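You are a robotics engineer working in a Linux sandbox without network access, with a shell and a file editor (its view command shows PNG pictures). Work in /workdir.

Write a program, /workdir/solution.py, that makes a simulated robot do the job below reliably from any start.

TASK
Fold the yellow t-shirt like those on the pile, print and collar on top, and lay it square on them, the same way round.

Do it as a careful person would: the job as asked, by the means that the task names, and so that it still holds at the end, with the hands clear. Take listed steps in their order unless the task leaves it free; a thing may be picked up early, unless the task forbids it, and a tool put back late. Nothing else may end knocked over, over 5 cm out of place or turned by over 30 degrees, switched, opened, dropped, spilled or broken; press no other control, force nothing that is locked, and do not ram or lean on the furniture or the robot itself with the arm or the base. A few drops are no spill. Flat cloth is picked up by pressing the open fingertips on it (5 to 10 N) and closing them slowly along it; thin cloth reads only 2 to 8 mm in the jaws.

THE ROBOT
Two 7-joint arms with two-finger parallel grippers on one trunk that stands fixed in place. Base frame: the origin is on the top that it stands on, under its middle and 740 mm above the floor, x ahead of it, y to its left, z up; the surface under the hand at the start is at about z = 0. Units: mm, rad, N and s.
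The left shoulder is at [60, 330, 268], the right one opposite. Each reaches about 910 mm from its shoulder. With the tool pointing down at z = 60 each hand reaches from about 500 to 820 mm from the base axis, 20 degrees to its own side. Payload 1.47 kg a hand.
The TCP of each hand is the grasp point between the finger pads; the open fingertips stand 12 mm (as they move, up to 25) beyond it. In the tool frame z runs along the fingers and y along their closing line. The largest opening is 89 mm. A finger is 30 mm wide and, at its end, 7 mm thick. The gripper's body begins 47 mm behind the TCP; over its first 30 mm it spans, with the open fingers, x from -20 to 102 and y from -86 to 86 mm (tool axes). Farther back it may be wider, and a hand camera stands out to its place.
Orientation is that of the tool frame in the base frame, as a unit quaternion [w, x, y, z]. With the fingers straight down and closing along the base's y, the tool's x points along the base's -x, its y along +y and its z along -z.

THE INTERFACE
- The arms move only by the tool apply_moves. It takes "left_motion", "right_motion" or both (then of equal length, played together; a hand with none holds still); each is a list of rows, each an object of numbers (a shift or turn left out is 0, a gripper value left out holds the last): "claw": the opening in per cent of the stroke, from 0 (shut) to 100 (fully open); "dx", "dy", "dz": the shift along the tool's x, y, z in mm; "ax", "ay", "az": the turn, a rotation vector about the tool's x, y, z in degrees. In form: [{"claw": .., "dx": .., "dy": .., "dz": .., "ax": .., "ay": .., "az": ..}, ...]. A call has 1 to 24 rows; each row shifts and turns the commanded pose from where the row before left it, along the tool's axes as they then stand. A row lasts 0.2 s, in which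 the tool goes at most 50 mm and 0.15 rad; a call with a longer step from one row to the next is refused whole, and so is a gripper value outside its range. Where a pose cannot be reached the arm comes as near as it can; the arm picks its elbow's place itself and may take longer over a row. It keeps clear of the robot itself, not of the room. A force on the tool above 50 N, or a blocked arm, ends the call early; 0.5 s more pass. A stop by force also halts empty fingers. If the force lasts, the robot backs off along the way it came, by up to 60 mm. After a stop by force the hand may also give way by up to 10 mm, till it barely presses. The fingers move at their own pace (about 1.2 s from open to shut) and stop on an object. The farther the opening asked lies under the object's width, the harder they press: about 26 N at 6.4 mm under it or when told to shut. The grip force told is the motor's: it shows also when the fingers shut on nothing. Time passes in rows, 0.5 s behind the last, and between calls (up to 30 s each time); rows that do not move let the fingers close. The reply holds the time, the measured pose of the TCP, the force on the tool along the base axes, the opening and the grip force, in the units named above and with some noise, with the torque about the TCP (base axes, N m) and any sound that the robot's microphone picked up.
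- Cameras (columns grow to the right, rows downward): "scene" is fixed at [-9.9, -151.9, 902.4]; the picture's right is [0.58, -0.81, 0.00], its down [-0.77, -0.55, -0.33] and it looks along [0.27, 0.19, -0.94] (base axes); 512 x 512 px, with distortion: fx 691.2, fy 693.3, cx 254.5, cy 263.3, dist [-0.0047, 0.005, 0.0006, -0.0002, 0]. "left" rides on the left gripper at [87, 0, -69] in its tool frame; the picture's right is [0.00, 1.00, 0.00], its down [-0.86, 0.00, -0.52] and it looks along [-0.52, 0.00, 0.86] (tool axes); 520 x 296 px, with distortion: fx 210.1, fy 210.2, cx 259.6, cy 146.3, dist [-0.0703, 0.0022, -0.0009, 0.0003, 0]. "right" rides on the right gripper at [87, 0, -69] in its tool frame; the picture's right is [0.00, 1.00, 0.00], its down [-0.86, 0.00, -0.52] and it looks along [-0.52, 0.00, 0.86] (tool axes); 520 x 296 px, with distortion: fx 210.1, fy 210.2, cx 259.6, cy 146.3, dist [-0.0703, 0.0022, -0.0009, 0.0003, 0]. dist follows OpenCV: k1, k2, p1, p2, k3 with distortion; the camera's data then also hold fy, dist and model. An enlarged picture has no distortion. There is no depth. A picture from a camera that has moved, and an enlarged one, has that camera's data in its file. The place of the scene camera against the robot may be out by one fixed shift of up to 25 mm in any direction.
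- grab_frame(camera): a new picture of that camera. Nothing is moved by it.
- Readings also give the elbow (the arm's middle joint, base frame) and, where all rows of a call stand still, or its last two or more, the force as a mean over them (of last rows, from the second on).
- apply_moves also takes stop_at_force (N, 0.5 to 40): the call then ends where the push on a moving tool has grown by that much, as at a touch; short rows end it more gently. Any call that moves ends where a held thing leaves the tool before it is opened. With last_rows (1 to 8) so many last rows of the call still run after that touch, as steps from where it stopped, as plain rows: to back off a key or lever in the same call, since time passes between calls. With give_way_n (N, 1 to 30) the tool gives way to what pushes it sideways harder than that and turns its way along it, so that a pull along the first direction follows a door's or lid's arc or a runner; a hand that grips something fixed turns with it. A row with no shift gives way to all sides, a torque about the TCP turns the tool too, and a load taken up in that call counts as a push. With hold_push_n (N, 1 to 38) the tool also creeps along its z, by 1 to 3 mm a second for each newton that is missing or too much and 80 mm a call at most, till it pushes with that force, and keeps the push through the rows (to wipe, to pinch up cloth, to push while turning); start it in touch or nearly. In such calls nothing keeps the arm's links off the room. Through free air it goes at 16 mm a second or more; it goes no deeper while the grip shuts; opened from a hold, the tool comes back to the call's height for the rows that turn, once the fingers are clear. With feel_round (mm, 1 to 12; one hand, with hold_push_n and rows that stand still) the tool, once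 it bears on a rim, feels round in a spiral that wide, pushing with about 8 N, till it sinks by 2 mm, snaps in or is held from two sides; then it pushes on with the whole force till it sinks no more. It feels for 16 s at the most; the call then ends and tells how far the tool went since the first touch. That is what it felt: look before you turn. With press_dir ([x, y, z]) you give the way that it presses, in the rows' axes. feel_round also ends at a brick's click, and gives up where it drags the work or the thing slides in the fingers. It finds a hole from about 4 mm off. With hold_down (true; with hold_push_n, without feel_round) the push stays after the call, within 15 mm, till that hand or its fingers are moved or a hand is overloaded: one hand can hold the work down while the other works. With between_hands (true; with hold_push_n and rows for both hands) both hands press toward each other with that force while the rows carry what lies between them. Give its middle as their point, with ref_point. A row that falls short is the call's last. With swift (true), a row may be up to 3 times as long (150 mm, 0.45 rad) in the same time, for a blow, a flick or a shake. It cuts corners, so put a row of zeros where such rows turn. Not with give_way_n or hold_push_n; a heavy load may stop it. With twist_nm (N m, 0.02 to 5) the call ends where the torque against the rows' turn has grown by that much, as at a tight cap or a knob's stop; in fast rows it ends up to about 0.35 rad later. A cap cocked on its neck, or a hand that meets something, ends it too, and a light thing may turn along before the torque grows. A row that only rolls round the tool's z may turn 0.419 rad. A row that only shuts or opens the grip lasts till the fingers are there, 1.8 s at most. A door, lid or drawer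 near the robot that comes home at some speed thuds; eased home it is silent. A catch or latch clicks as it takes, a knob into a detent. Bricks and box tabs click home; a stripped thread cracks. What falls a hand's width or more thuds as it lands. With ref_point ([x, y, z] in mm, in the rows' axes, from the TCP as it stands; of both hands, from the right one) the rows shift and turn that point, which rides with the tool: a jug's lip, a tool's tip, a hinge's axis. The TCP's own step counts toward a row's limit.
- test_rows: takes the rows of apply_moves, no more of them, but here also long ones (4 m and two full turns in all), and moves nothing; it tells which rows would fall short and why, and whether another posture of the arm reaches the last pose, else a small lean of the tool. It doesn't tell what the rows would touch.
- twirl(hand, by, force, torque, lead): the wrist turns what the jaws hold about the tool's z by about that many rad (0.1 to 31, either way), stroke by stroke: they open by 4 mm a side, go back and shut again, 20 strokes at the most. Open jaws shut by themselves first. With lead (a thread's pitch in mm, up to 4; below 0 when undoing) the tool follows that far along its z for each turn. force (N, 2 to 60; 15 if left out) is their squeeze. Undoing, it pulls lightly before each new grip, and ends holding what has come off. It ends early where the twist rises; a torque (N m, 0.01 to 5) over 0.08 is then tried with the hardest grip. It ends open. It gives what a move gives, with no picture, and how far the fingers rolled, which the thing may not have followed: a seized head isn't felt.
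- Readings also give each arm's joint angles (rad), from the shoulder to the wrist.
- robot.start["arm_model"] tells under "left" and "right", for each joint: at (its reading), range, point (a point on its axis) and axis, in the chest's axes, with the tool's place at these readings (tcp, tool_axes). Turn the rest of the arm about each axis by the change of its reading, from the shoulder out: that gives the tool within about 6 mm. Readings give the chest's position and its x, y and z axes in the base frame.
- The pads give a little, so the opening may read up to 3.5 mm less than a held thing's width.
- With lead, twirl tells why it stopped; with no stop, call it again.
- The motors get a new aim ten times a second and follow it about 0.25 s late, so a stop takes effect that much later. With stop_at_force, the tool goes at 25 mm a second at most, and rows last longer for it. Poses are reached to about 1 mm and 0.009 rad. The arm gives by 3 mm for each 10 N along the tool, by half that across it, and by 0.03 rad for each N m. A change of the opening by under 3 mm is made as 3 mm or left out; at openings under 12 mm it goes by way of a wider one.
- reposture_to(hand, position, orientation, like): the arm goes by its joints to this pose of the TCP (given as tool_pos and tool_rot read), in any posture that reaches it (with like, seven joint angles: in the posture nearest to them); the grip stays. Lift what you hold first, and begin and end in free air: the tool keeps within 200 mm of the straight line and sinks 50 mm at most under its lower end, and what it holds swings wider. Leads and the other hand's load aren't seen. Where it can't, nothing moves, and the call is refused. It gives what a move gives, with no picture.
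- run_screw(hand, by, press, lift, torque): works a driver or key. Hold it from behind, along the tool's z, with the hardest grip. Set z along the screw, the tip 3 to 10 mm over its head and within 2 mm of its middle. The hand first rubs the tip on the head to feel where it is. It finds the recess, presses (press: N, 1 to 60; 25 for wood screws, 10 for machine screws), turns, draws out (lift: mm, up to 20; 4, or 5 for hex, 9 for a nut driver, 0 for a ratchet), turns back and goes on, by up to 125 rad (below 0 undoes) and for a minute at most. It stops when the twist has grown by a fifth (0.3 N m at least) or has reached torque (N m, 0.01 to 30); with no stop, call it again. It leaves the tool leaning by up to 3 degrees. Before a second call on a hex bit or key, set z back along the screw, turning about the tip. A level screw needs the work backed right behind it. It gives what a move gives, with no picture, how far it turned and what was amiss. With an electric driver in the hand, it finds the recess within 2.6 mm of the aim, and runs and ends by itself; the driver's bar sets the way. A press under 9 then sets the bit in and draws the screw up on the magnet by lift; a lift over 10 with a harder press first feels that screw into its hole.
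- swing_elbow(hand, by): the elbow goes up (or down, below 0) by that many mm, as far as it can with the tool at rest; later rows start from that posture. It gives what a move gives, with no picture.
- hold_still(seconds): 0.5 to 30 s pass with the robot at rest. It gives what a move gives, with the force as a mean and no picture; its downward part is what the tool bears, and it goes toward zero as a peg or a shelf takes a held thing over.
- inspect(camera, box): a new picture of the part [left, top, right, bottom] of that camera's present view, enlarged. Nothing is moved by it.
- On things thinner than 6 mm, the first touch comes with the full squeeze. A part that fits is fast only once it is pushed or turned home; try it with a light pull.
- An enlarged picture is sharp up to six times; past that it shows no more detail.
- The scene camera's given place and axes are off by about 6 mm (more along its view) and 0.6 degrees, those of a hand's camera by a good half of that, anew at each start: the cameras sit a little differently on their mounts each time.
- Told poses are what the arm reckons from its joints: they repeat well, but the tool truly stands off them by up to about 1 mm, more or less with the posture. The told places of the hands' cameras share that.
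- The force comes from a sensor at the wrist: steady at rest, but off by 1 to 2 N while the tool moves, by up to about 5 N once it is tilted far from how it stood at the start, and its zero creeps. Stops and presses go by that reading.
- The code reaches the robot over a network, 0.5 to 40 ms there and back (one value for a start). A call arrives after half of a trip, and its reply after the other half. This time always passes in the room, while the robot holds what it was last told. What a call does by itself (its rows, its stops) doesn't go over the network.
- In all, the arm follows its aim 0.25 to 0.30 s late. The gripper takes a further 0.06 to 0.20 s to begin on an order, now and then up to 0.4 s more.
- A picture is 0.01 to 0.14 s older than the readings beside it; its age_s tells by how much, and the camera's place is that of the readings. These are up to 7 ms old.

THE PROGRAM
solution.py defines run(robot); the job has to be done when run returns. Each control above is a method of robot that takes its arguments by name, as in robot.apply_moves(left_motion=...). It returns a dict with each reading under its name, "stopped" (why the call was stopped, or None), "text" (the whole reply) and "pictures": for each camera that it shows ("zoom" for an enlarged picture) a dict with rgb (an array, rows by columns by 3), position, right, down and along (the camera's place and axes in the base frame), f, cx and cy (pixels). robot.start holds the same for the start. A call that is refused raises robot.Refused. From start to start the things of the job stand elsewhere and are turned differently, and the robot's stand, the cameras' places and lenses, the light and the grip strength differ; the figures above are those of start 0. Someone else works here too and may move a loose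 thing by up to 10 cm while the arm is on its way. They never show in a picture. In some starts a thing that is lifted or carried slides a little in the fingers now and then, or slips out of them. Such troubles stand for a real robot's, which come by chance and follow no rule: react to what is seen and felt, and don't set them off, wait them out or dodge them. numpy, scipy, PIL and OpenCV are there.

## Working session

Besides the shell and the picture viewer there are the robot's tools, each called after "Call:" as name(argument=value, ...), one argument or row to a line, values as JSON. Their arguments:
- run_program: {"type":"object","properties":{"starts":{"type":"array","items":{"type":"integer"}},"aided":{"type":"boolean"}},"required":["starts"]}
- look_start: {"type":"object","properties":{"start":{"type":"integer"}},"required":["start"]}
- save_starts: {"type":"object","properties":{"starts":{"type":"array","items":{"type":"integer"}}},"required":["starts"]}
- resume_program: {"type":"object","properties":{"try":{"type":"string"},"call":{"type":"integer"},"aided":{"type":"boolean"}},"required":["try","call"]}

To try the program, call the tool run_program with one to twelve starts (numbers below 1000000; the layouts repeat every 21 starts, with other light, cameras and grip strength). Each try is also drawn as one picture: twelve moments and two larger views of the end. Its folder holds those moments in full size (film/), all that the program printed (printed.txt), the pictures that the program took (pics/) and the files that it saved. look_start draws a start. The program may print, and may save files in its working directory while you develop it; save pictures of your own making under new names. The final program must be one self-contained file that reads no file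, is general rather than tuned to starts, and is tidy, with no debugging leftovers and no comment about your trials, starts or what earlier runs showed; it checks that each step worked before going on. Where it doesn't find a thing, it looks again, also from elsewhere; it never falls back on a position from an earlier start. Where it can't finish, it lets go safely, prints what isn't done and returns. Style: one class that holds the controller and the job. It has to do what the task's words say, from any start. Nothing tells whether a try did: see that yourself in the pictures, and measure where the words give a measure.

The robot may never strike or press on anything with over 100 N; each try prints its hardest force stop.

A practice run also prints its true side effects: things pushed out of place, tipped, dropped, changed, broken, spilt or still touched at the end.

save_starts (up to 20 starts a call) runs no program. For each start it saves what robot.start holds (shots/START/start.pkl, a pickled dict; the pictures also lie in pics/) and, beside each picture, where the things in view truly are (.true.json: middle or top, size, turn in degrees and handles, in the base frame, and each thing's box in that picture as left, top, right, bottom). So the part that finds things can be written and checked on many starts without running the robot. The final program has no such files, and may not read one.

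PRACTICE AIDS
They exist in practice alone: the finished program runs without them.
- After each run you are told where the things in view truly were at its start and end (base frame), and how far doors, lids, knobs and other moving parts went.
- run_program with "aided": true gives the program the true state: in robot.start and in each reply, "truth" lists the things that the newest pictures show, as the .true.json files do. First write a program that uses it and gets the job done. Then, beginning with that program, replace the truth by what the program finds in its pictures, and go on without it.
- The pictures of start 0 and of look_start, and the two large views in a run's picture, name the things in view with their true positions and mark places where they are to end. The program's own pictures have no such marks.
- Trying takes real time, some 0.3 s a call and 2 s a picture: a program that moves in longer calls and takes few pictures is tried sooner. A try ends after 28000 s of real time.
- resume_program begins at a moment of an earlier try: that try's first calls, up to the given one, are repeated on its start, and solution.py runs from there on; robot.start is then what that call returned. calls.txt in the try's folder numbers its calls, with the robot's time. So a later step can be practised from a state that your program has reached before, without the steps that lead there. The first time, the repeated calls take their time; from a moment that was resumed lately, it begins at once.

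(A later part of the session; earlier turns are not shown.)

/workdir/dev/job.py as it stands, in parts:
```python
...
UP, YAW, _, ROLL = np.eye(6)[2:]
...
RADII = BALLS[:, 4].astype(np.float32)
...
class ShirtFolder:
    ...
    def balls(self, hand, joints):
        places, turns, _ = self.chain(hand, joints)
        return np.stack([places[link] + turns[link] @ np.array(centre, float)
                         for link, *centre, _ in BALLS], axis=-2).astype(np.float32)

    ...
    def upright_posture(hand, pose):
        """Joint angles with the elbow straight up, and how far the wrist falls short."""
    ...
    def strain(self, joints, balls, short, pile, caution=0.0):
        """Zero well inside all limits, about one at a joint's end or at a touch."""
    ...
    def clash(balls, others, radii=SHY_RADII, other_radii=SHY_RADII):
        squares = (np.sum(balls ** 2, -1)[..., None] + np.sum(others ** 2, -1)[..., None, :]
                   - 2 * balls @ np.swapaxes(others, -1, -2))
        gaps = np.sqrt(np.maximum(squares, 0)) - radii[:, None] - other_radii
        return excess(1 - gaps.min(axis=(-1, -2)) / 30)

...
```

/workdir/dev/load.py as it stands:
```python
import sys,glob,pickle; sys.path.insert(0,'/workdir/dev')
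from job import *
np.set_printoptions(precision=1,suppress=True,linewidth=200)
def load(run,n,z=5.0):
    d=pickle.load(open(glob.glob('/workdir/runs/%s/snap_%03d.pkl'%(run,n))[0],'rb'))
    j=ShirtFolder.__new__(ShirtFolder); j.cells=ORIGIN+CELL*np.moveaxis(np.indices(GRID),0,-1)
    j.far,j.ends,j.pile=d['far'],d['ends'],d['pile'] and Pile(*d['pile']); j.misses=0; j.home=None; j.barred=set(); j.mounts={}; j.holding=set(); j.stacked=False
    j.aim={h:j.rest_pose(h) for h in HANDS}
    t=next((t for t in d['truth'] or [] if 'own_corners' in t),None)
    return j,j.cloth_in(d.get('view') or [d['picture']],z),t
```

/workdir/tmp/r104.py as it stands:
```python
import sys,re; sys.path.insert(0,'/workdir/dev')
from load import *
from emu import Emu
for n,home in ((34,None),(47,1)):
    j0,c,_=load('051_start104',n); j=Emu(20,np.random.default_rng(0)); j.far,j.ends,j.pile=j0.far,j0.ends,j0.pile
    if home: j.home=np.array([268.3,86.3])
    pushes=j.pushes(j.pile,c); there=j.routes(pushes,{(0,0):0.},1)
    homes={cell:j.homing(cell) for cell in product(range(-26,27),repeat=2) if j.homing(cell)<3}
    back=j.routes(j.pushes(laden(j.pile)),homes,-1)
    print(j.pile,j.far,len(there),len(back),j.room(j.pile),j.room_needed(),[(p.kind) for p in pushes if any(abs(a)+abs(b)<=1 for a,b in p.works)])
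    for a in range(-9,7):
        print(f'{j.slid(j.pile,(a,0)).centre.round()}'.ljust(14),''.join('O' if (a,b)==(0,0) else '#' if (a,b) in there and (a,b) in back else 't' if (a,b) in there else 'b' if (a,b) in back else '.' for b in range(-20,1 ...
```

View /workdir/tmp/a.png

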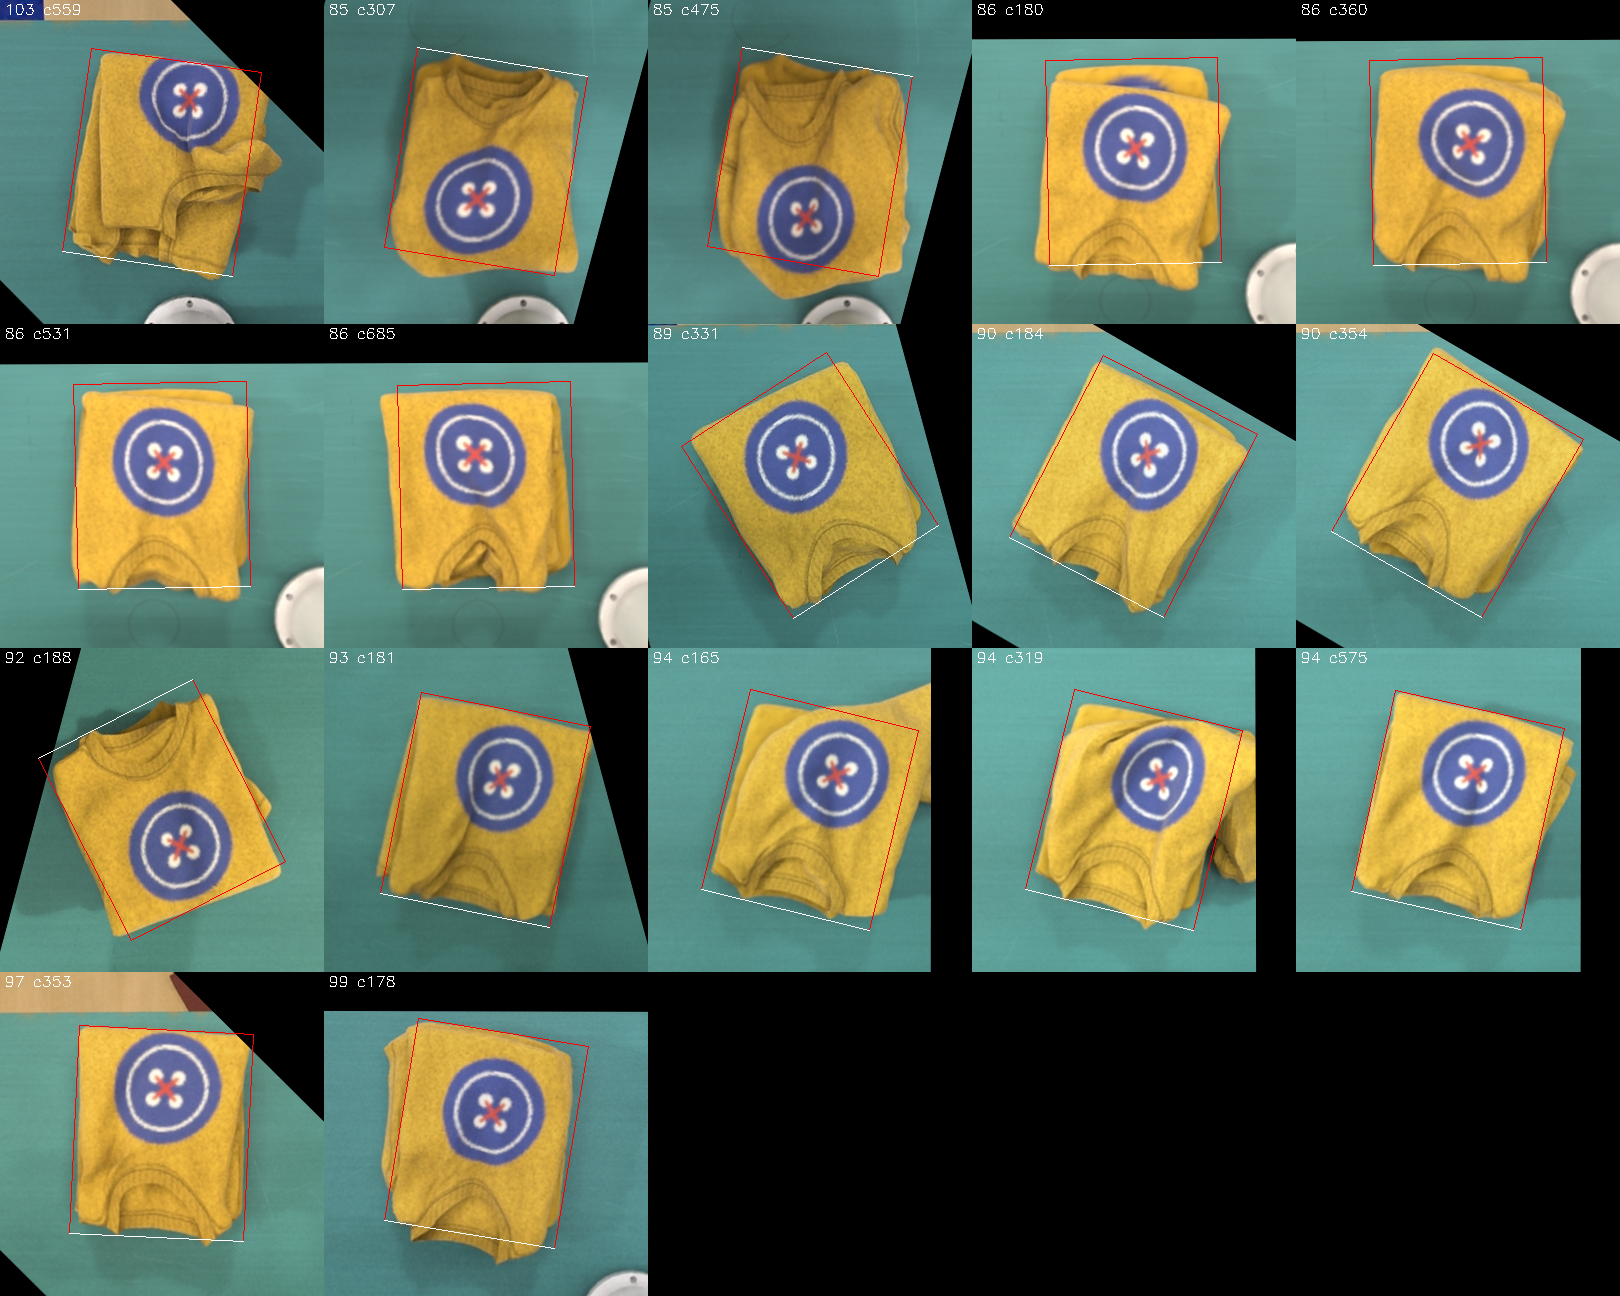

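```bash
cd /workdir; grep -h "square \[" runs/051_start*/log.txt | cut -c1-120; cat > tmp/stk.py <<'E'
import re,sys,glob
for spec in sys.argv[1:]:
    run,a,b=spec.split(':')
    print(spec)
    for l in open(f'/workdir/runs/{run}/moves.txt'):
        n=int(re.search(r' c(\d+)\]',l).group(1))
        if int(a)<=n<=int(b):
            f=re.findall(r'([lr]):(\[.*?\]) F(\[.*?\]) T\[.*?\] o([\d.]+) q3=(\S+)',l)
            print('  ',n,re.search(r't=(\d+)',l).group(1),l.split('] ')[1][:5],' '.join(f'{a}{b} F{F} o{o} q{q}' for a,b,F,o,q in f).replace(', ',','),l.rsplit(']',1)[-1].strip()[:60])
E
python tmp/stk.py 051_start86:158:178 051_start86:660:683 051_start90:156:182 051_start103:538:557
```

```text
[9195s t=1154 c559] square [ 1.8 -3.8  5.1 32.4] short [-9.9 13.4] print off [-28.   16.3]
[5752s t=607 c307] square [20.9 19.6 -0.2 -2.2] short [  2.4 -11. ] print off [-2.3 -0.2]
[7948s t=943 c475] square [38.2 20.7  0.2  2.4] short [-11.4   1. ] print off [-21.6  -8.4]
[3648s t=343 c180] square [-6.5 13.  27.  10.9] short [ 29.5 -24.3] print off [16.4  2.7]
[7356s t=712 c360] square [-6.6 -1.8 19.1 21.4] short [ 31.  -27.9] print off [18.2 14.3]
[8855s t=1073 c531] square [-6.5  4.4 13.3  3.8] short [ 22.3 -22. ] print off [14.6  0.6]
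[10058s t=1383 c685] square [-6.8 17.   2.8 -3.2] short [ 19.2 -10.5] print off [  6.9 -12.4]
[6677s t=691 c331] square [ 3.7  0.2  7.7 13.1] short [ 17.6 -14.4] print off [6.5 0.4]
[3580s t=347 c184] square [-5.9  4.7  8.8 -0.8] short [ 18.8 -16. ] print off [ 2.9 -0.8]
[7115s t=704 c354] square [ 6.5  6.6 -2.5  3.6] short [ 5.8 -6. ] print off [-8.2 -2. ]
[3352s t=371 c188] square [ 8.5 12.3 -0.2 12.9] short [10.2 -9.5] print off [-1. -1.]
[3306s t=354 c181] square [-0.7  8.4 -3.   4.4] short [ 6.2 -6.7] print off [3.2 9.7]
[2646s t=307 c165] square [48.6 -4.2 -3.3 27.6] short [-3.7 -5.8] print off [-3.7 18.5]
[5661s t=618 c319] square [-0.4 -1.4  8.3 47.2] short [ 17.  -10.2] print off [ 0.6 20.4]
[8809s t=1135 c575] square [-0.9  0.2 -3.8 20.2] short [ 2.9 -7.5] print off [-1.4  7.7]
[6338s t=717 c353] square [ 0.4 -0.4  4.8 -3.8] short [ 8.2 -5.8] print off [-5.9  0.3]
[3279s t=321 c178] square [-0.2 28.4 22.8 -2.7] short [ 22.2 -16. ] print off [15.4  1.8]
051_start86:158:178
   159 301 repos l[223,-205,110,0,0,0] F[0.1,-0.1,-0.4] o88.7 q0.0 r[400,-440,260,0,0,0] F[-0.1,0.2,0.0] o31.3 q-0.0 
   160 303 repos l[223,-204,110,0,0,0] F[-0.1,0.0,0.0] o88.7 q0.0 r[474,-203,110,0,0,0] F[-0.3,-0.1,0.1] o31.3 q0.1 
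   161 305 apply l[223,-204,110,0,0,0] F[0.2,-0.3,-0.1] o56.7 q0.0 r[474,-203,110,0,0,0] F[-0.3,0.2,0.2] o57.4 q0.1 
   162 307 apply l[282,-204,18,1,-12,10] F[0.0,0.1,0.1] o56.7 q-0.1 r[415,-204,17,0,12,9] F[-0.6,-0.2,-0.4] o57.4 q0.1 
   163 310 apply l[284,-172,10,0,-12,20] F[0.2,0.1,3.5] o9.3 q-0.1 r[414,-173,11,0,12,20] F[-1.3,-1.7,3.9] o8.1 q0.1 
   164 310 apply l[284,-172,10,1,-12,20] F[-0.1,0.1,3.1] o9.3 q-0.1 r[414,-173,11,0,12,20] F[-1.4,-1.8,4.2] o8.1 q0.1 
   165 312 apply l[280,-164,91,0,0,0] F[0.5,0.1,-0.5] o8.7 q0.0 r[415,-162,92,1,24,12] F[-1.6,-0.1,-1.0] o7.8 q0.1 
   166 317 apply l[292,235,282,-41,12,-10] F[0.3,-0.7,-0.7] o8.7 q-0.5 r[391,148,282,-53,24,0] F[-1.1,0.2,-0.5] o7.1 q0.3 
   167 318 apply l[297,284,282,-47,12,-12] F[-0.4,-1.2,-0.5] o8.7 q-0.6 r[386,186,282,-62,24,0] F[-1.0,0.2,-0.6] o7.1 q0.3 
   168 320 repos l[296,284,280,-47,12,-12] F[-0.2,-1.2,-0.6] o8.7 q0.0 r[385,185,281,-62,24,0] F[-1.1,0.2,-0.5] o7.1 q0.3 
   169 324 apply l[331,579,281,-85,0,-3] F[-0.2,-1.1,-0.2] o8.7 q-0.7 r[341,445,282,-74,33,21] F[-0.8,0.0,0.3] o7.1 q0.1 
   170 325 repos l[331,578,280,-85,0,-3] F[-0.2,-0.8,0.0] o8.7 q-0.0 r[341,445,282,-74,33,21] F[-0.8,0.5,0.3] o7.1 q0.1 
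   171 326 apply l[335,607,281,-89,0,0] F[-0.5,-1.4,0.1] o8.7 q-0.1 r[336,471,283,-74,36,24] F[-1.4,1.1,0.6] o6.8 q0.1 
   172 328 hold_ l[335,607,281,-89,0,0] F[-0.3,-1.1,0.0] o8.7 q-0.1 r[336,472,282,-73,36,24] F[-0.9,0.8,0.2] o6.8 q0.0 
   173 332 apply l[158,603,85,-89,0,0] F[0.4,-1.0,0.4] o8.7 q-0.5 r[159,468,86,-89,36,-24] F[-0.3,0.5,0.3] o6.8 q0.5 
   174 334 apply l[158,603,85,-89,0,0] F[0.0,-0.3,0.2] o39.7 q-0.5 r[158,468,85,-89,36,-24] F[-1.5,-0.6,-0.2] o39.7 q0.5 
   175 336 apply l[98,602,85,-74,0,0] F[0.4,0.1,-0.1] o39.7 q-0.5 r[111,467,86,-77,55,-33] F[-0.6,-0.4,1.2] o39.7 q0.8 
   176 339 repos l[98,602,85,-74,0,0] F[0.3,-0.2,-0.2] o39.7 q-0.5 r[399,-441,260,0,0,0] F[-0.3,-0.4,0.4] o39.7 q-0.0 
   177 341 repos l[158,534,360,0,-12,0] F[0.4,0.3,0.0] o39.7 q-0.0 r[400,-440,260,0,0,0] F[-0.4,0.0,0.0] o39.7 q-0.0 
   178 343 apply l[158,534,361,0,-12,0] F[0.1,0.4,0.2] o88.7 q-0.0 r[400,-440,260,0,0,0] F[-0.6,0.0,-0.1] o39.7 q-0.0 
051_start86:660:683
   662 1339 repos l[226,-202,109,2,0,0] F[-0.6,-0.3,-0.1] o88.7 q-0.0 r[400,-440,260,0,0,0] F[-0.5,0.5,0.7] o31.3 q-0.0 
   663 1340 repos l[227,-203,110,2,0,0] F[-0.6,-0.6,0.3] o88.7 q-0.0 r[477,-195,109,1,0,0] F[-0.5,0.8,0.8] o31.3 q0.1 
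   664 1342 apply l[227,-203,110,2,0,0] F[-0.8,-0.4,0.3] o56.7 q-0.0 r[476,-196,110,2,0,0] F[-0.4,0.5,0.7] o57.4 q0.1 
   665 1343 apply l[285,-202,18,1,-12,10] F[-0.6,-0.2,0.1] o56.7 q-0.1 r[419,-198,17,2,12,10] F[-0.7,0.5,0.5] o57.4 q-0.0 
   666 1346 apply l[286,-171,10,2,-12,20] F[-0.7,-1.2,2.0] o7.1 q-0.1 r[417,-167,10,2,12,20] F[-0.8,-0.8,2.9] o5.6 q0.1 
   667 1348 apply l[283,-161,92,2,0,0] F[-0.1,-0.2,-0.1] o6.8 q-0.0 r[418,-157,92,2,24,12] F[-1.2,0.3,-0.3] o4.7 q0.0 
   668 1353 apply l[291,261,277,-44,12,-12] F[-0.5,-1.0,-0.6] o6.8 q-0.6 r[391,169,275,-58,24,0] F[-1.4,0.5,-0.1] o4.3 q0.2 
   669 1355 repos l[293,262,274,-43,12,-12] F[-0.3,-1.0,-0.4] o6.8 q0.0 r[391,170,275,-59,24,0] F[-1.2,0.4,-0.1] o4.3 q0.2 
   670 1358 apply l[325,552,273,-81,0,-6] F[-0.2,-0.4,-0.1] o6.5 q-0.7 r[345,420,274,-74,30,17] F[-1.3,0.7,0.6] o4.3 q0.1 
   671 1359 repos l[326,552,273,-81,0,-6] F[-0.5,-1.5,0.2] o6.5 q-0.0 r[345,420,274,-74,30,17] F[-1.0,0.7,0.5] o4.3 q0.1 
   672 1360 apply l[333,608,274,-89,0,0] F[-0.7,-0.7,0.2] o6.5 q-0.1 r[336,473,274,-74,36,24] F[-2.2,1.0,1.1] o4.3 q-0.0 
   673 1362 hold_ l[333,607,274,-89,0,0] F[-0.4,-0.7,0.1] o6.5 q-0.1 r[335,472,274,-74,36,24] F[-1.8,1.0,0.9] o4.3 q-0.0 
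   674 1366 apply l[163,603,85,-89,0,0] F[-0.1,-0.3,0.7] o6.5 q-0.4 r[165,468,87,-89,36,-25] F[-1.3,0.7,0.3] o4.0 q0.4 
   675 1367 apply l[163,603,85,-89,0,0] F[-0.5,-0.2,0.6] o39.7 q-0.4 r[164,468,86,-89,36,-25] F[-1.6,0.3,0.2] o40.0 q0.4 
   676 1370 apply l[136,604,147,-74,0,0] F[-0.2,-0.2,0.2] o39.7 q-0.4 r[137,468,147,-37,56,5] F[-1.6,0.3,0.2] o40.0 q0.7 
   677 1372 repos l[135,603,146,-74,0,0] F[-0.3,-0.2,0.5] o39.7 q-0.1 r[137,468,147,-37,56,5] F[-1.8,0.5,-0.2] o40.0 q0.7 
   678 1374 repos l[135,603,146,-74,0,0] F[-0.5,0.1,0.5] o39.7 q-0.1 r[138,467,146,-37,55,5] F[-1.8,0.3,-0.4] o40.0 q0.0 
   679 1375 apply l[146,603,185,-74,0,0] F[-0.2,-0.3,0.6] o39.7 q-0.0 r[148,467,185,-13,60,24] F[-1.7,0.4,-0.4] o40.0 q0.1 
   680 1377 repos l[146,603,185,-74,0,0] F[-0.5,-0.3,0.4] o39.7 q-0.0 r[320,0,280,-7,0,0] F[-0.6,0.9,0.5] o40.0 q-0.0 
   681 1380 repos l[146,603,185,-74,0,0] F[-0.2,-0.3,0.2] o39.7 q-0.0 r[400,-440,260,0,0,0] F[-0.4,0.6,0.5] o40.0 q-0.0 
   682 1382 repos l[157,535,360,0,-12,0] F[0.2,0.3,0.5] o39.7 q-0.0 r[400,-440,260,0,0,0] F[-0.3,1.1,0.3] o40.0 q-0.0 
   683 1383 apply l[157,535,360,0,-12,0] F[0.0,0.2,0.0] o88.7 q-0.0 r[400,-440,260,0,0,0] F[-0.3,0.9,0.4] o40.0 q-0.0 
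051_start90:156:182
   157 286 repos l[95,612,114,152,12,0] F[0.2,0.5,0.7] o88.8 q0.0 r[400,-440,260,0,0,0] F[0.0,0.3,-0.7] o30.8 q-0.0 
   158 287 apply l[98,610,-7,153,12,0] F[0.2,0.1,-0.4] o88.8 q-0.0 r[400,-440,260,0,0,0] F[0.1,0.3,-0.6] o30.8 q-0.0 
   159 295 apply l[260,526,-5,153,12,0] F[-1.0,0.9,1.6] o88.8 q0.3 r[400,-440,260,0,0,0] F[0.0,0.1,-0.6] o30.8 q-0.0 
   160 297 apply l[237,538,125,153,12,0] F[0.1,0.5,0.5] o88.8 q0.3 r[400,-440,260,0,0,0] F[0.0,0.2,-0.5] o30.8 q-0.0 
   161 301 repos l[306,505,360,-30,-12,0] F[0.2,0.4,0.0] o88.8 q-0.0 r[400,-440,260,0,0,0] F[0.0,0.2,-0.6] o30.8 q-0.0 
   164 307 repos l[235,-196,110,-2,0,0] F[0.0,0.3,0.8] o88.8 q0.0 r[400,-440,260,0,0,0] F[0.0,0.3,-0.5] o30.8 q-0.0 
   165 309 repos l[236,-196,110,-2,0,0] F[0.0,0.4,0.6] o88.8 q0.0 r[485,-204,110,-2,0,0] F[0.2,0.0,-0.6] o30.8 q0.1 
   166 311 apply l[236,-196,110,-2,0,0] F[-0.1,0.5,0.7] o56.8 q0.0 r[485,-202,111,-2,0,0] F[0.0,0.1,-0.4] o56.8 q0.1 
   167 312 apply l[295,-197,17,-1,-12,10] F[0.2,0.1,0.8] o56.8 q-0.1 r[428,-200,18,-2,12,10] F[0.3,-0.2,-0.1] o56.8 q0.0 
   168 315 apply l[297,-167,12,-1,-12,20] F[-0.2,-1.8,4.8] o8.5 q-0.1 r[429,-169,10,-2,12,20] F[0.2,-1.1,3.3] o8.5 q0.1 
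   169 316 apply l[294,-156,91,-2,0,0] F[0.8,0.0,0.0] o8.1 q0.0 r[429,-161,92,-2,24,12] F[-0.7,-0.2,-1.4] o8.5 q0.0 
   170 322 apply l[397,234,290,-64,0,0] F[-0.3,0.1,0.2] o7.6 q-0.5 r[455,115,290,-63,24,0] F[-0.4,0.1,-1.0] o7.6 q0.1 
   171 323 apply l[423,296,290,-76,0,0] F[-0.3,0.3,0.0] o7.6 q-0.7 r[454,166,289,-76,24,0] F[0.2,0.1,-1.1] o7.6 q0.1 
   172 325 repos l[420,295,287,-76,0,0] F[0.0,-0.2,0.5] o7.6 q-0.0 r[454,166,289,-76,24,0] F[-0.1,0.2,-1.2] o7.6 q0.1 
   173 328 apply l[510,482,287,-117,0,0] F[-0.7,0.0,0.3] o7.1 q-0.4 r[448,362,290,-103,36,-1] F[0.3,0.2,-1.5] o7.1 q0.1 
   174 329 repos l[510,483,287,-117,0,0] F[-0.5,-0.5,0.2] o7.1 q-0.4 r[448,362,289,-103,36,-1] F[0.3,0.4,-1.4] o7.1 q0.1 
   175 331 hold_ l[510,483,287,-117,0,0] F[-0.4,-0.6,0.4] o7.1 q-0.4 r[448,362,289,-103,36,-1] F[0.3,0.2,-1.4] o7.1 q0.1 
   176 335 apply l[348,566,87,-103,0,12] F[-0.5,-0.9,0.8] o7.1 q-0.7 r[285,446,90,-88,24,0] F[1.1,0.7,-1.0] o7.1 q0.1 
   177 337 apply l[348,566,87,-103,0,12] F[0.2,0.1,0.5] o40.5 q-0.7 r[285,446,90,-88,24,0] F[-0.1,-0.3,-0.5] o40.0 q0.1 
   178 339 apply l[327,577,187,-103,0,0] F[-0.1,0.0,0.6] o40.0 q-0.5 r[264,456,190,-88,36,-13] F[-0.1,-0.4,-0.3] o40.0 q0.3 
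   179 341 repos l[327,577,187,-103,0,0] F[-0.1,0.2,0.5] o40.5 q-0.5 r[320,0,280,-44,0,0] F[0.2,0.3,-0.6] o40.5 q0.1 
   180 344 repos l[327,577,187,-103,0,0] F[0.0,0.1,0.4] o40.5 q-0.5 r[400,-440,260,0,0,0] F[0.0,-0.1,-0.5] o40.0 q-0.0 
   181 346 repos l[320,508,360,-30,-12,0] F[0.3,0.0,0.2] o40.5 q-0.0 r[400,-440,260,0,0,0] F[-0.1,0.0,-0.6] o40.5 q-0.0 
   182 347 apply l[320,507,360,-30,-12,0] F[0.1,0.1,0.4] o88.3 q-0.0 r[400,-440,260,0,0,0] F[-0.1,0.1,-0.6] o40.5 q-0.0 
051_start103:538:557
   540 1115 repos l[163,-214,110,-1,12,-12] F[0.6,-1.3,-0.5] o88.9 q0.0 r[400,-440,260,0,0,0] F[0.1,0.2,0.3] o31.7 q-0.0 
   541 1116 repos l[163,-214,110,-1,12,-12] F[0.6,-1.2,-0.2] o88.9 q0.0 r[413,-218,110,-1,0,0] F[0.1,0.3,0.4] o31.7 q0.0 
   542 1118 apply l[163,-214,110,-1,12,-12] F[0.9,-1.3,-0.3] o56.8 q0.0 r[414,-218,110,-1,0,0] F[0.2,0.3,0.2] o56.3 q0.0 
   543 1120 apply l[222,-215,14,-1,0,10] F[0.4,0.2,-0.5] o56.8 q-0.1 r[355,-217,16,-1,12,10] F[0.4,0.0,0.1] o56.3 q-0.1 
   544 1122 apply l[223,-186,8,-1,0,20] F[1.2,-0.8,5.9] o7.9 q-0.1 r[355,-186,11,-1,12,20] F[-0.3,-1.0,4.2] o7.3 q-0.1 
   545 1123 apply l[222,-172,89,-1,0,0] F[0.9,-0.1,-0.4] o7.3 q-0.1 r[356,-176,92,-1,24,12] F[0.1,0.2,0.0] o7.3 q-0.1 
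   546 1128 apply l[321,208,286,-57,0,0] F[0.7,-0.2,-0.9] o7.3 q-0.5 r[390,94,288,-57,24,0] F[0.4,0.0,0.0] o6.8 q0.2 
   547 1130 repos l[321,205,286,-57,0,0] F[0.5,0.1,-0.8] o7.3 q0.0 r[390,94,288,-58,24,0] F[0.3,0.3,-0.2] o6.8 q0.2 
   548 1133 apply l[403,392,286,-94,-8,0] F[0.2,-0.4,-0.5] o6.8 q-0.6 r[392,260,289,-94,16,0] F[-0.1,0.4,0.4] o6.8 q0.2 
   549 1136 repos l[404,393,287,-94,-8,0] F[0.3,-0.5,-0.7] o7.3 q-0.0 r[392,260,289,-94,16,0] F[-0.2,0.4,-0.1] o6.8 q0.2 
   550 1137 apply l[413,412,287,-98,-12,0] F[0.4,-0.7,-0.5] o6.8 q-0.1 r[391,280,289,-98,12,0] F[0.1,0.8,0.0] o6.8 q0.1 
   551 1139 hold_ l[413,412,287,-98,-12,0] F[0.3,-0.8,-0.6] o6.8 q-0.1 r[391,280,289,-98,12,0] F[-0.2,0.6,0.0] o6.8 q0.1 
   552 1143 apply l[233,438,87,-98,-12,0] F[0.6,0.1,-0.2] o7.3 q-0.3 r[213,305,89,-98,12,-12] F[0.9,0.1,0.4] o6.8 q0.3 
   553 1145 apply l[234,439,86,-98,-12,0] F[0.3,-0.5,0.0] o40.0 q-0.3 r[213,305,88,-98,12,-12] F[0.2,0.0,0.2] o40.0 q0.3 
   554 1147 apply l[174,447,87,-83,-24,0] F[0.2,-0.7,-0.2] o40.0 q-0.5 r[157,314,89,-84,23,-23] F[0.7,-0.2,0.0] o40.0 q0.5 
   555 1150 repos l[174,447,87,-83,-24,0] F[0.3,-0.6,0.0] o40.0 q-0.5 r[400,-440,260,0,0,0] F[0.0,0.1,0.1] o40.0 q-0.0 
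   556 1152 repos l[244,408,360,-45,-12,0] F[0.3,0.2,-0.4] o40.0 q-0.0 r[399,-440,260,0,0,0] F[0.0,0.2,0.4] o40.0 q-0.0 
   557 1154 apply l[244,408,360,-45,-12,0] F[0.2,0.3,-0.2] o88.9 q-0.0 r[399,-440,260,0,0,0] F[0.2,0.0,0.0] o40.0 q-0.0 
```

```bash
cd /workdir; sed -n '/c306/,$p' runs/051_start99/log.txt | cut -c1-260 | head -30; sed -n '/ c309\]/,$p' runs/051_start99/moves.txt | cut -c1-330 | head -24; cat dev/emu.py
```

```text
[5889s t=576 c306]   area 72236 print 0
[5889s t=576 c306] strip [88. 87. 86. 86. 86. 85. 85. 85. 83. 84. 86. 87.] [85. 84. 86. 86. 86. 86. 86. 86. 84. 84. 82. 79.]
[5889s t=576 c306] strip widths [-13.   -8.9] length 435.7945965485602 neck 1.957672877755794
[5895s t=578 c309] > halve Lie(origin=array([ 291.9, -222.3]), axis=array([-0.1,  1. ]))
[5895s t=578 c309] halve [418.5 407.7] [-60.9  63.1]
[5896s t=578 c309] > pinch 46 [ 0. -1.] 5.0 plans 26/0.05 45/0.48 42/0.48
[5997s t=592 c319] MISHAP an arm has no free way
[5997s t=592 c319] > see_shirt
[5998s t=592 c322] MISHAP an arm has no free way
[5998s t=592 c322] > see_shirt
[5998s t=592 c325] MISHAP an arm has no free way
[5998s t=592 c325] > see_shirt
[5999s t=592 c328] MISHAP an arm has no free way
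[5999s t=592 c328] > see_shirt
[6000s t=592 c331] MISHAP an arm has no free way
[6000s t=592 c331] > return_pile
[6000s t=592 c334] END
"emu.py SEED LAYOUT... : the job's moves on a kinematic stand-in"
import sys,time,traceback; sys.path.insert(0,'/workdir/dev')
import job
from job import *
from offline import LAY,A,Off,FLAT,STRIP,PACKET,SLEEVED
np.set_printoptions(precision=2,suppress=True,linewidth=170)
LOW=A(-6.28,-2.05,-6.28,-0.19,-6.28,-1.69,-6.28); HIGH=A(6.28,2.09,6.28,3.2,6.28,3.14,6.28)
class Refused(Exception): pass
class Fake:
    Refused=Refused
    def __init__(s):
        s.j=ShirtFolder.__new__(ShirtFolder); s.q={h:s.j.upright_posture(h,s.j.rest_pose(h))[0] for h in HANDS}; s.o={h:88. for h in HANDS}; s.n=s.rep=0
    def frame(s,h):
        _,t,p=s.j.chain(h,s.q[h]); return p,t[6]@FLANGE
    def reply(s):
        s.n+=1; r={'stopped':None,'t':0}
        for h in HANDS:
            p,a=s.frame(h); x,y,z,w=Rotation.from_matrix(a).as_quat()
            r.update({h+'_tool_pos':p,h+'_tool_rot':[w,x,y,z],h+'_opening':s.o[h],h+'_joint angles':s.q[h]*SENSE[h]})
        return r
    def hold_still(s,seconds): return s.reply()
    def reposture_to(s,hand,position,orientation,like):
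        s.rep+=1; s.q[hand]=np.array(like)*SENSE[hand]; return s.reply()
    def apply_moves(s,**k):
        for h in HANDS:
            rows=k.get(h+'_motion')
            if not rows: continue
            p,a=s.frame(h); P=[]
            for r in rows:
                if 'claw' in r: s.o[h]=max(r['claw']*.89,7)
                p=p+a@A(*[r.get(c,0) for c in('dx','dy','dz')]); a=a@Rotation.from_rotvec([r.get(c,0) for c in('ax','ay','az')],degrees=True).as_matrix()
                y,pi,ro=Rotation.from_matrix(a).as_euler('ZYX',degrees=True); P.append([*(p+FINGER*a[:,2]),y,pi,ro-180])
            P=np.array(P)
            if 'hold_push_n' in k: P[:,2]-=np.linspace(0,1,len(P))**.3*(P[-1,2]-6)
            s.q[h]=s.j.track(h,s.q[h],P)[-1]
        return s.reply()
class Emu(ShirtFolder):
    shape=Off.shape; tee=Off.tee
    def __init__(s,k,rng):
        super().__init__(Fake()); f,a,b,x,y,t=LAY[k]; s.far=f+rng.normal(0,3); s.ends=(a,b); s.pile=Pile(A(x,y)+rng.normal(0,4,2),wrap(t+90),215,181,60); s.log=[]; s.out=[]
    def plan(s,st,pile,*a):
        p=super().plan(st,pile,*a); s.log.append((p,pile)); return p
    def snap(s,*a): return None
    def check_pile(s): s.look(above(s.pile.centre,60),0,470.)
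    def crease_seen(s,*a): pass
    def stretch(s,m): pass
    def shove(s,p,n):
        a=s.pile.centre; super().shove(p,n); s.out.append(f'[{p.hand[0]}>{s.pile.centre.round().astype(int)}]')
    def see_shirt(s):
        s.look(above([s.middle_line(),np.clip(s.spot[1],-520,520)],0),90,590.); return s.heap
    def step(s,tag,f,*a):
        s.log=[]; r0=s.robot.rep
        try:
            r=f(*a); e='' if r is not False else ' FALSE'
        except Mishap as m:
            tb=traceback.extract_tb(m.__traceback__); e=f' !!{m} in {">".join(t.name+":"+str(t.lineno) for t in tb[1:])} '+' '.join(f'{h[0]}{s.aim[h].astype(int).tolist()} q{s.joints(h)}' for h in HANDS)
            if 'reach' in e:
                from why import why
                p,pile=min(s.log,key=lambda a:a[0].strain); p=p._replace(paths={h:np.vstack([q[h] for q in p.paths]) for h in p.paths[0]}); e+='\n   '+why(s,p,pile,vars(job))
            s.holding=set()
            for h in HANDS: s.robot.q[h]=s.upright_posture(h,s.rest_pose(h))[0]; s.aim[h]=s.rest_pose(h)
            s.now=s.robot.reply(); e+='\n'
        best=min((p for p,_ in s.log[-4:]),key=lambda p:p.cost,default=None) if tag!='stack' else s.log[-1][0]
        s.out.append(f'{tag}'+(f':{best.cost:.0f}/{best.strain:.2f}' if best else '')+e)
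        if tag not in('room','bring','return'):
            try: s.see_shirt()
            except Mishap as m: s.out.append(f'!!look {m}')
def scenario(k,seed,early=True):
    rng=np.random.default_rng(seed*100+k); N=lambda sd,n=None:rng.normal(0,sd,n)
    j=Emu(k,rng); s=j.pile_side(); j.out.append(f'== {k}')
    hy={1:200,8:180}.get(k,j.pile.centre[1]-s*330); j.heap=j.shape([A(280,hy)+110*unit(a) for a in range(0,360,30)]); j.spot=A(280,hy)
    ta=j.take_away
    def away(pl,z,g): ta(pl,z,g); g=g[0][0][0]; j.heap=j.shape([g+110*unit(a) for a in range(0,360,30)]); j.spot=g
    j.take_away=away; j.step('room',j.make_room); s=j.pile_side(); w=j.work_centre()
    if early:
        j.step('trail',j.trail,j.heap,j.spot+110*unit(rng.uniform(0,360)))
        y=j.wide_centre(285); x=min(390,j.far-130); long=j.shape(np.array([(x,y-260),(x+60,y),(x,y+250),(x-60,y)])+N(20,(4,2)))
        j.step('trail',j.trail,long,j.far_ends(long)[seed%2]); out=j.far>545; j.step('spread',j.spread,long,j.far_ends(long),out)
        outer=min(j.far-65,520); y=j.wide_centre(245); c=j.tee(Lie(A(min(j.far-70,515),y)+N(10,2),unit(180+N(10))),SLEEVED)
        heldx,freex=(outer,max(outer-290,200)) if out else (max(outer-295,200),outer+N(10))
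        for q in (1,-1):
            ends=[A(freex,y+q*rng.uniform(0,130)),A(heldx,y-q*240)]; cc=j.shape([ends[0],ends[1],A(heldx,y+q*240)]); j.step('spread2',j.spread,cc,ends)
        hem=j.find_hem(c)
        if hem:
            for up in (True,False): j.faces_up=lambda c,h:up; j.step('lay',j.lay_out,c,hem)
    lie=Lie(w-A(0,s*212)+N(8,2),unit(90*s+N(3))); c=j.tee(lie,FLAT); hem=j.find_hem(c); j.spot=w
    if early:
        j.faces_up=lambda c,h:False; j.step('relay',j.lay_out,c,hem); j.step('respread',j.spread,c,j.sleeve_tips(c,hem))
    for q in (1,-1): j.step('fold',j.fold_side,j.flap(c,lie,q),lie,q)
    j.step('halve',j.halve,j.tee(Lie(placed(lie,14,0),lie.axis),STRIP),lie)
    l3=Lie(placed(lie,412,0),-lie.axis); c=j.tee(l3,PACKET); pk=j.packet_in(c._replace(printed=np.tile(placed(l3,270,0),(1000,1))),l3)
    j.step('bring',j.bring_pile,c,pk); j.step('stack',j.stack,pk); j.pile=laden(j.pile); j.step('return',j.return_pile)
    return ' '.join(j.out)
if __name__=='__main__':
    seed=int(sys.argv[1])
    for k in map(int,sys.argv[2:]):
        t=time.time(); print(scenario(k,abs(seed),seed>=0),f'{time.time()-t:.0f}s',flush=True)
```

```bash
cd /workdir; tail -8 runs/051_start99/moves.txt | cut -c1-420; sed -n '300,335p' runs/051_start99/calls.txt | cut -c1-300; grep -i -A3 "refus" runs/051_start99/printed.txt | head
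```

```text
[5892s t=578 c307] reposture_to {'hand': 'left'} l:[184, 160, 290, 0, -12, 0] F[0.2, -0.1, -0.2] T[0.03, 0.01, 0.01] o88.7 q3=0.0 e[-41, 539, 454] r:[401, -440, 260, 0, 0, 0] F[1.1, 0.1, -0.1] T[0.01, 0.16, 0.0] o30.8 q3=-0.0 e[-6, -310, 558]  
[5900s t=582 c310] reposture_to {'hand': 'left'} l:[368, 213, 110, 6, 0, 0] F[0.3, -0.3, -0.4] T[0.06, 0.04, 0.02] o88.7 q3=0.0 e[15, 346, 562] r:[401, -440, 260, 0, 0, 0] F[0.8, 0.0, -0.2] T[0.03, 0.12, 0.0] o30.8 q3=-0.0 e[-6, -310, 558]  
[5904s t=584 c311] reposture_to {'hand': 'right'} l:[367, 213, 110, 6, 0, 0] F[0.3, -0.2, 0.0] T[0.04, 0.04, 0.02] o88.7 q3=0.0 e[14, 346, 562] r:[122, 164, 110, -174, 0, -12] F[0.8, -0.2, 0.2] T[0.04, 0.11, 0.03] o30.8 q3=0.0 e[71, -254, 556]  
[5906s t=586 c312] apply_moves {'left_motion': 1, 'right_motion': 1} l:[368, 213, 110, 6, 0, 0] F[0.2, -0.3, -0.2] T[0.06, 0.02, 0.02] o41.2 q3=0.0 e[14, 346, 562] r:[123, 164, 110, -174, 0, -12] F[0.6, 0.0, 0.1] T[0.01, 0.09, 0.02] o40.9 q3=0.0 e[71, -254, 556]  
[5914s t=588 c313] apply_moves {'left_motion': 5, 'right_motion': 5} l:[306, 200, 11, 6, 0, -7] F[0.1, -0.4, -0.3] T[0.08, 0.01, 0.01] o41.2 q3=-0.1 e[48, 340, 565] r:[186, 177, 15, -174, 12, 7] F[1.0, -0.3, -0.3] T[0.07, 0.14, 0.0] o40.9 q3=-0.1 e[76, -146, 501]  
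[5949s t=590 c314] apply_moves {'left_motion': 7, 'right_motion': 7, 'hold_push_n': 7.0} l:[310, 189, 5, 7, 0, -8] F[-0.3, -1.0, 2.8] T[0.03, 0.05, 0.02] o4.0 q3=-0.1 e[64, 332, 566] r:[189, 165, 6, -174, 12, 15] F[0.6, 0.0, 1.0] T[0.04, 0.08, -0.02] o4.4 q3=-0.1 e[77, -126, 484] stopped in row 7 (right hand): the arm was blocked (forearm on the other arm); the commanded pose is now the measured one ['the right forea
[5982s t=591 c315] apply_moves {'left_motion': 3, 'right_motion': 3} l:[309, 189, 5, 7, 0, -8] F[1.0, -0.6, 2.5] T[0.06, 0.05, 0.0] o35.9 q3=-0.1 e[63, 333, 566] r:[189, 165, 7, -174, 12, 15] F[1.7, -0.7, 2.5] T[0.09, 0.09, -0.02] o35.5 q3=-0.1 e[77, -126, 484]  ['stops so far: 1']
[5996s t=592 c316] apply_moves {'left_motion': 2, 'right_motion': 2} l:[309, 190, 83, 7, 0, -8] F[-0.1, -0.2, -0.3] T[0.04, -0.01, 0.01] o35.9 q3=-0.0 e[-30, 374, 549] r:[189, 164, 85, -173, 12, 15] F[0.7, 0.1, -0.1] T[0.0, 0.09, -0.03] o35.5 q3=-0.1 e[76, -158, 510]  ['stops so far: 1']
300 574.4 s reposture_to
301 576.0 s apply_moves
302 576.0 s grab_frame
303 576.0 s inspect
304 578.3 s reposture_to
305 578.3 s grab_frame
306 578.3 s inspect
307 581.8 s reposture_to
308 584.5 s reposture_to
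309 586.0 s apply_moves
310 587.6 s apply_moves
311 589.5 s apply_moves
312 591.2 s apply_moves
313 592.2 s apply_moves
```

```bash
cd /workdir; cat > tmp/t99.py <<'E'
import sys; sys.path.insert(0,'/workdir/dev')
from load import *
np.set_printoptions(precision=2)
j,c,_=load('051_start99',309,10.)
def ev(tag,r,l,sg):
    t=np.arange(0,21,2.); P=np.array(r,float)+np.outer(t,sg*ROLL)
    q,s=j.upright_posture('right',P); b=j.balls('right',q); o=j.balls('left',j.upright_posture('left',np.array(l,float))[0])
    print(tag,'\n',j.strain(q,b,s,None),'\n',j.clash(b,o),'\n',j.clash(b,o,RADII,RADII))
ev('bad',[189,165,6,-174,12,0],[310,189,5,7,0,0],1)
ev('ok 99',[198,156,6,180,12,0],[333,160,6,0,0,0],1)
ev('ok 86',[275,157,7,-177,12,0],[413,165,5,3,0,0],1)
ev('ok stack',[414,-173,11,0,12,0],[284,-172,10,0,-12,0],1)
ev('ok stack',[355,-186,11,0,12,0],[223,-186,10,0,0,0],1)
E
python tmp/t99.py
```

```text
bad 
 [59.9  59.52 59.2  58.94 58.7  58.49 58.3  58.12 57.95 57.78 57.69] 
 [0.03 0.09 0.16 0.45 0.92 1.55 2.33 3.22 4.22 5.29 6.39] 
 [0.03 0.09 0.16 0.24 0.3  0.35 0.68 1.2  1.83 2.56 3.34]
ok 99 
 [0. 0. 0. 0. 0. 0. 0. 0. 0. 0. 0.] 
 [0.   0.01 0.03 0.16 0.45 0.86 1.39 2.01 2.69 3.42 4.15] 
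 [0.   0.01 0.03 0.06 0.07 0.08 0.23 0.51 0.89 1.32 1.79]
ok 86 
 [52.25 52.34 52.42 52.49 52.54 52.58 52.61 52.61 52.6  52.58 52.53] 
 [0.   0.02 0.04 0.06 0.07 0.06 0.05 0.03 0.01 0.   0.02] 
 [0.   0.02 0.04 0.06 0.07 0.06 0.05 0.03 0.01 0.   0.02]
ok stack 
 [0. 0. 0. 0. 0. 0. 0. 0. 0. 0. 0.] 
 [0. 0. 0. 0. 0. 0. 0. 0. 0. 0. 0.] 
 [0. 0. 0. 0. 0. 0. 0. 0. 0. 0. 0.]
ok stack 
 [0.   0.   0.   0.   0.   0.   0.   0.   0.   0.01 0.01] 
 [0.25 0.25 0.24 0.22 0.19 0.15 0.1  0.12 0.14 0.16 0.18] 
 [0.25 0.25 0.24 0.22 0.19 0.15 0.1  0.12 0.14 0.16 0.18]
```

```bash
cd /workdir; python tmp/r104.py; head -12 runs/051_start104/log.txt | cut -c1-330; python tmp/r84.py 2>&1 | tail -12 | cut -c1-260
```

```text
Pile(centre=array([268.33,  86.34]), collar=np.float64(-164.21924591064453), length=np.float64(217.22719158876083), width=np.float64(182.91646920192522), top=np.float64(58.96142984457624), mark=array([-40.38,   0.48]), skew=0.0) 572.0 262 442 -81.20812664337073 135.0 [('left', 0, (0, 15, -26, 1.3)), ('left', 0, (0, 15, 0, 0.5)), ('left', 0, (0, 15, 26, 1.3)), ('left', 0, (0, 24, 0, 1.0)), ('left', 0, (1, 6, -26, 1.0)), ('left', 0, (1, 6, 0, 0.2)), ('left', 0, (1, 6, 26, 1.0)), ('left', 0, (1, 12, 0, 0.0)), ('left', 3, (0, 15, -26, 1.3)), ('left', 3, (0, 15, 0, 0.5)), ('left', 3, (0, 15, 26, 1.3)), ('left', 3, (0, 24, 0, 1.0)), ('left', 3, (1, 6, -26, 1.0)), ('left', 3, (1, 6, 0, 0.2)), ('left', 3, (1, 6, 26, 1.0)), ('left', 3, (1, 12, 0, 0.0)), ('right', 0, (0, 15, -26, 1.3)), ('right', 0, (0, 15, 0, 0.5)), ('right', 0, (0, 15, 26, 1.3)), ('right', 0, (0, 24, 0, 1.0)), ('right', 0, (1, 6, -26, 1.0)), ('right', 0, (1, 6, 0, 0.2)), ('right', 0, (1, 6, 26, 1.0)), ('right', 0, (1, 12, 0, 0.0)), ('right', 1, (0, 15, -26, 1.3)), ('right', 1, (0, 15, 0, 0.5)), ('right', 1, (0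, 15, 26, 1.3)), ('right', 1, (0, 24, 0, 1.0)), ('right', 1, (1, 6, -26, 1.0)), ('right', 1, (1, 6, 0, 0.2)), ('right', 1, (1, 6, 26, 1.0)), ('right', 1, (1, 12, 0, 0.0)), ('right', 3, (0, 15, -26, 1.3)), ('right', 3, (0, 15, 0, 0.5)), ('right', 3, (1, 6, -26, 1.0)), ('right', 3, (1, 6, 0, 0.2)), ('right', 3, (1, 6, 26, 1.0)), ('right', 3, (1, 12, 0, 0.0))]
[442. 135.]    ....###################...........
[422. 130.]    ....#######################.......
[403. 124.]    ....######################bbbb....
[384. 119.]    ....#####################bbbbbbbbb
[365. 114.]    ...######################bbbbbbbbb
[345. 108.]    ...######################bbbbbbbbb
[326. 103.]    ...tttttttttt############bbbbbbbbb
[307.  97.]    ............t###########bbbbbbbbbb
[288.  92.]    .............###########bbbbbbbbbb
[268.  86.]    ..............######O###bbbbbbbbbb
[249.  81.]    ..............ttt#######bbbbbbbbbb
[230.  75.]    ..............tttt######bbbbbbbbbb
[211.  70.]    ..............ttttt#####bbbbbbbbbb
[191.  65.]    .................tttt###bbbbbbbbbb
[172.  59.]    ....................tttt..........
[153.  54.]    ..................................
Pile(centre=array([237.5 , 206.11]), collar=np.float64(-165.96375560760498), length=np.float64(217.22719158876083), width=np.float64(182.91646920192522), top=np.float64(58.96142984457624), mark=array([-40.38,   0.48]), skew=0.0) 572.0 1 404 41.034968254040635 135.0 [('left', 0, (0, 15, -26, 1.3)), ('left', 0, (0, 15, 0, 0.5)), ('left', 0, (0, 15, 26, 1.3)), ('left', 0, (0, 24, 0, 1.0)), ('left', 0, (1, 6, -26, 1.0)), ('left', 0, (1, 6, 0, 0.2)), ('left', 0, (1, 6, 26, 1.0)), ('left', 0, (1, 12, 0, 0.0)), ('left', 3, (0, 15, -26, 1.3)), ('left', 3, (0, 15, 0, 0.5)), ('left', 3, (0, 15, 26, 1.3)), ('left', 3, (0, 24, 0, 1.0)), ('left',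 3, (1, 6, -26, 1.0)), ('left', 3, (1, 6, 0, 0.2)), ('left', 3, (1, 6, 26, 1.0)), ('left', 3, (1, 12, 0, 0.0)), ('right', 0, (0, 15, -26, 1.3)), ('right', 0, (0, 15, 0, 0.5)), ('right', 0, (0, 15, 26, 1.3)), ('right', 0, (1, 6, -26, 1.0)), ('right', 0, (1, 6, 0, 0.2)), ('right', 0, (1, 6, 26, 1.0)), ('right', 0, (1, 12, 0, 0.0)), ('right', 1, (1, 6, 26, 1.0)), ('right', 2, (1, 6, -26, 1.0)), ('right', 3, (0, 15, -26, 1.3)), ('right', 3, (0, 15, 0, 0.5)), ('right', 3, (1, 6, -26, 1.0)), ('right', 3, (1, 6, 0, 0.2)), ('right', 3, (1, 6, 26, 1.0)), ('right', 3, (1, 12, 0, 0.0))]
[412. 250.]    ..........bbbbbbbbbbbbbbbbbbbb....
[393. 245.]    ..........bbbbbbbbbbbbbbbbbbbbbbbb
[373. 240.]    ..........bbbbbbbbbbbbbbbbbbbbbbbb
[354. 235.]    ..........bbbbbbbbbbbbbbbbbbbbbbbb
[335. 230.]    .........bbbbbbbbbbbbbbbbbbbbbbbbb
[315. 226.]    .........bbbbbbbbbbbbbbbbbbbbbbbbb
[296. 221.]    ...................bbbbbbbbbbbbbbb
[276. 216.]    ...................bbbbbbbbbbbbbbb
[257. 211.]    ...................bbbbbbbbbbbbbbb
[237. 206.]    ....................Obbbbbbbbbbbbb
[218. 201.]    .......................bbbbbbbbbbb
[199. 196.]    ........................bbbbbbbbbb
[179. 192.]    .........................bbbbbbbbb
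[160. 187.]    ...........................bbbbbbb
[140. 182.]    ..................................
[121. 177.]    ..................................
[3s t=1 c1] > find_pile
[55s t=31 c26] calibrated left 5 [306.4  97.1  59.    0.3   2.2  -5.6] [-1.5 -1.8 -0.8] [4.4]
[59s t=32 c29]   pile Pile(centre=array([268.3,  86.3]), collar=np.float64(-164.21924591064453), length=np.float64(217.22719158876083), width=np.float64(182.91646920192522), top=np.float64(58.96142984457624), mark=array([-40.4,   0.5]), skew=0.0) 572 [-890.  594.]
[59s t=32 c29] > see_shirt
[71s t=40 c34]   area 34256 print 0
[74s t=40 c34] > shove 6 ('left', array([295.7, -10.3,  -5.9, 285.8,  12. ,   0. ]), array([ 0, -1])) plans 28/0.12 7/0.00
[104s t=57 c39] > check_pile
[109s t=60 c42]   pile Pile(centre=array([237.5, 206.1]), collar=np.float64(-165.96375560760498), length=np.float64(217.22719158876083), width=np.float64(182.91646920192522), top=np.float64(58.96142984457624), mark=array([-40.4,   0.5]), skew=0.0) 572 [-890.  594.]
[109s t=60 c42] > see_shirt
[119s t=67 c47]   area 34284 print 0
[120s t=67 c47] > take_away [array([ 340., -238.])] 0.0 [[(array([360. , 536.1]), 520), (array([360. , 536.1]), 70)]]
[120s t=67 c47] > pinch 50 plans 0/0.00
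   reposture right [379.  -0. 504.] [-1.   -0.3   0.48  2.34  0.04  1.26  1.07]
Traceback (most recent call last):
  File "/workdir/tmp/r84.py", line 26, in <module>
    j.step('stack',j.stack,pk); print(j.out)
    ~~~~~~^^^^^^^^^^^^^^^^^^^^
  File "/workdir/dev/emu.py", line 66, in step
    try: s.see_shirt()
         ~~~~~~~~~~~^^
  File "/workdir/dev/emu.py", line 50, in see_shirt
    s.look(above([s.middle_line(),np.clip(s.spot[1],-520,520)],0),90,590.); return s.heap
                                                                                   ^^^^^^
AttributeError: 'Emu' object has no attribute 'heap'
```

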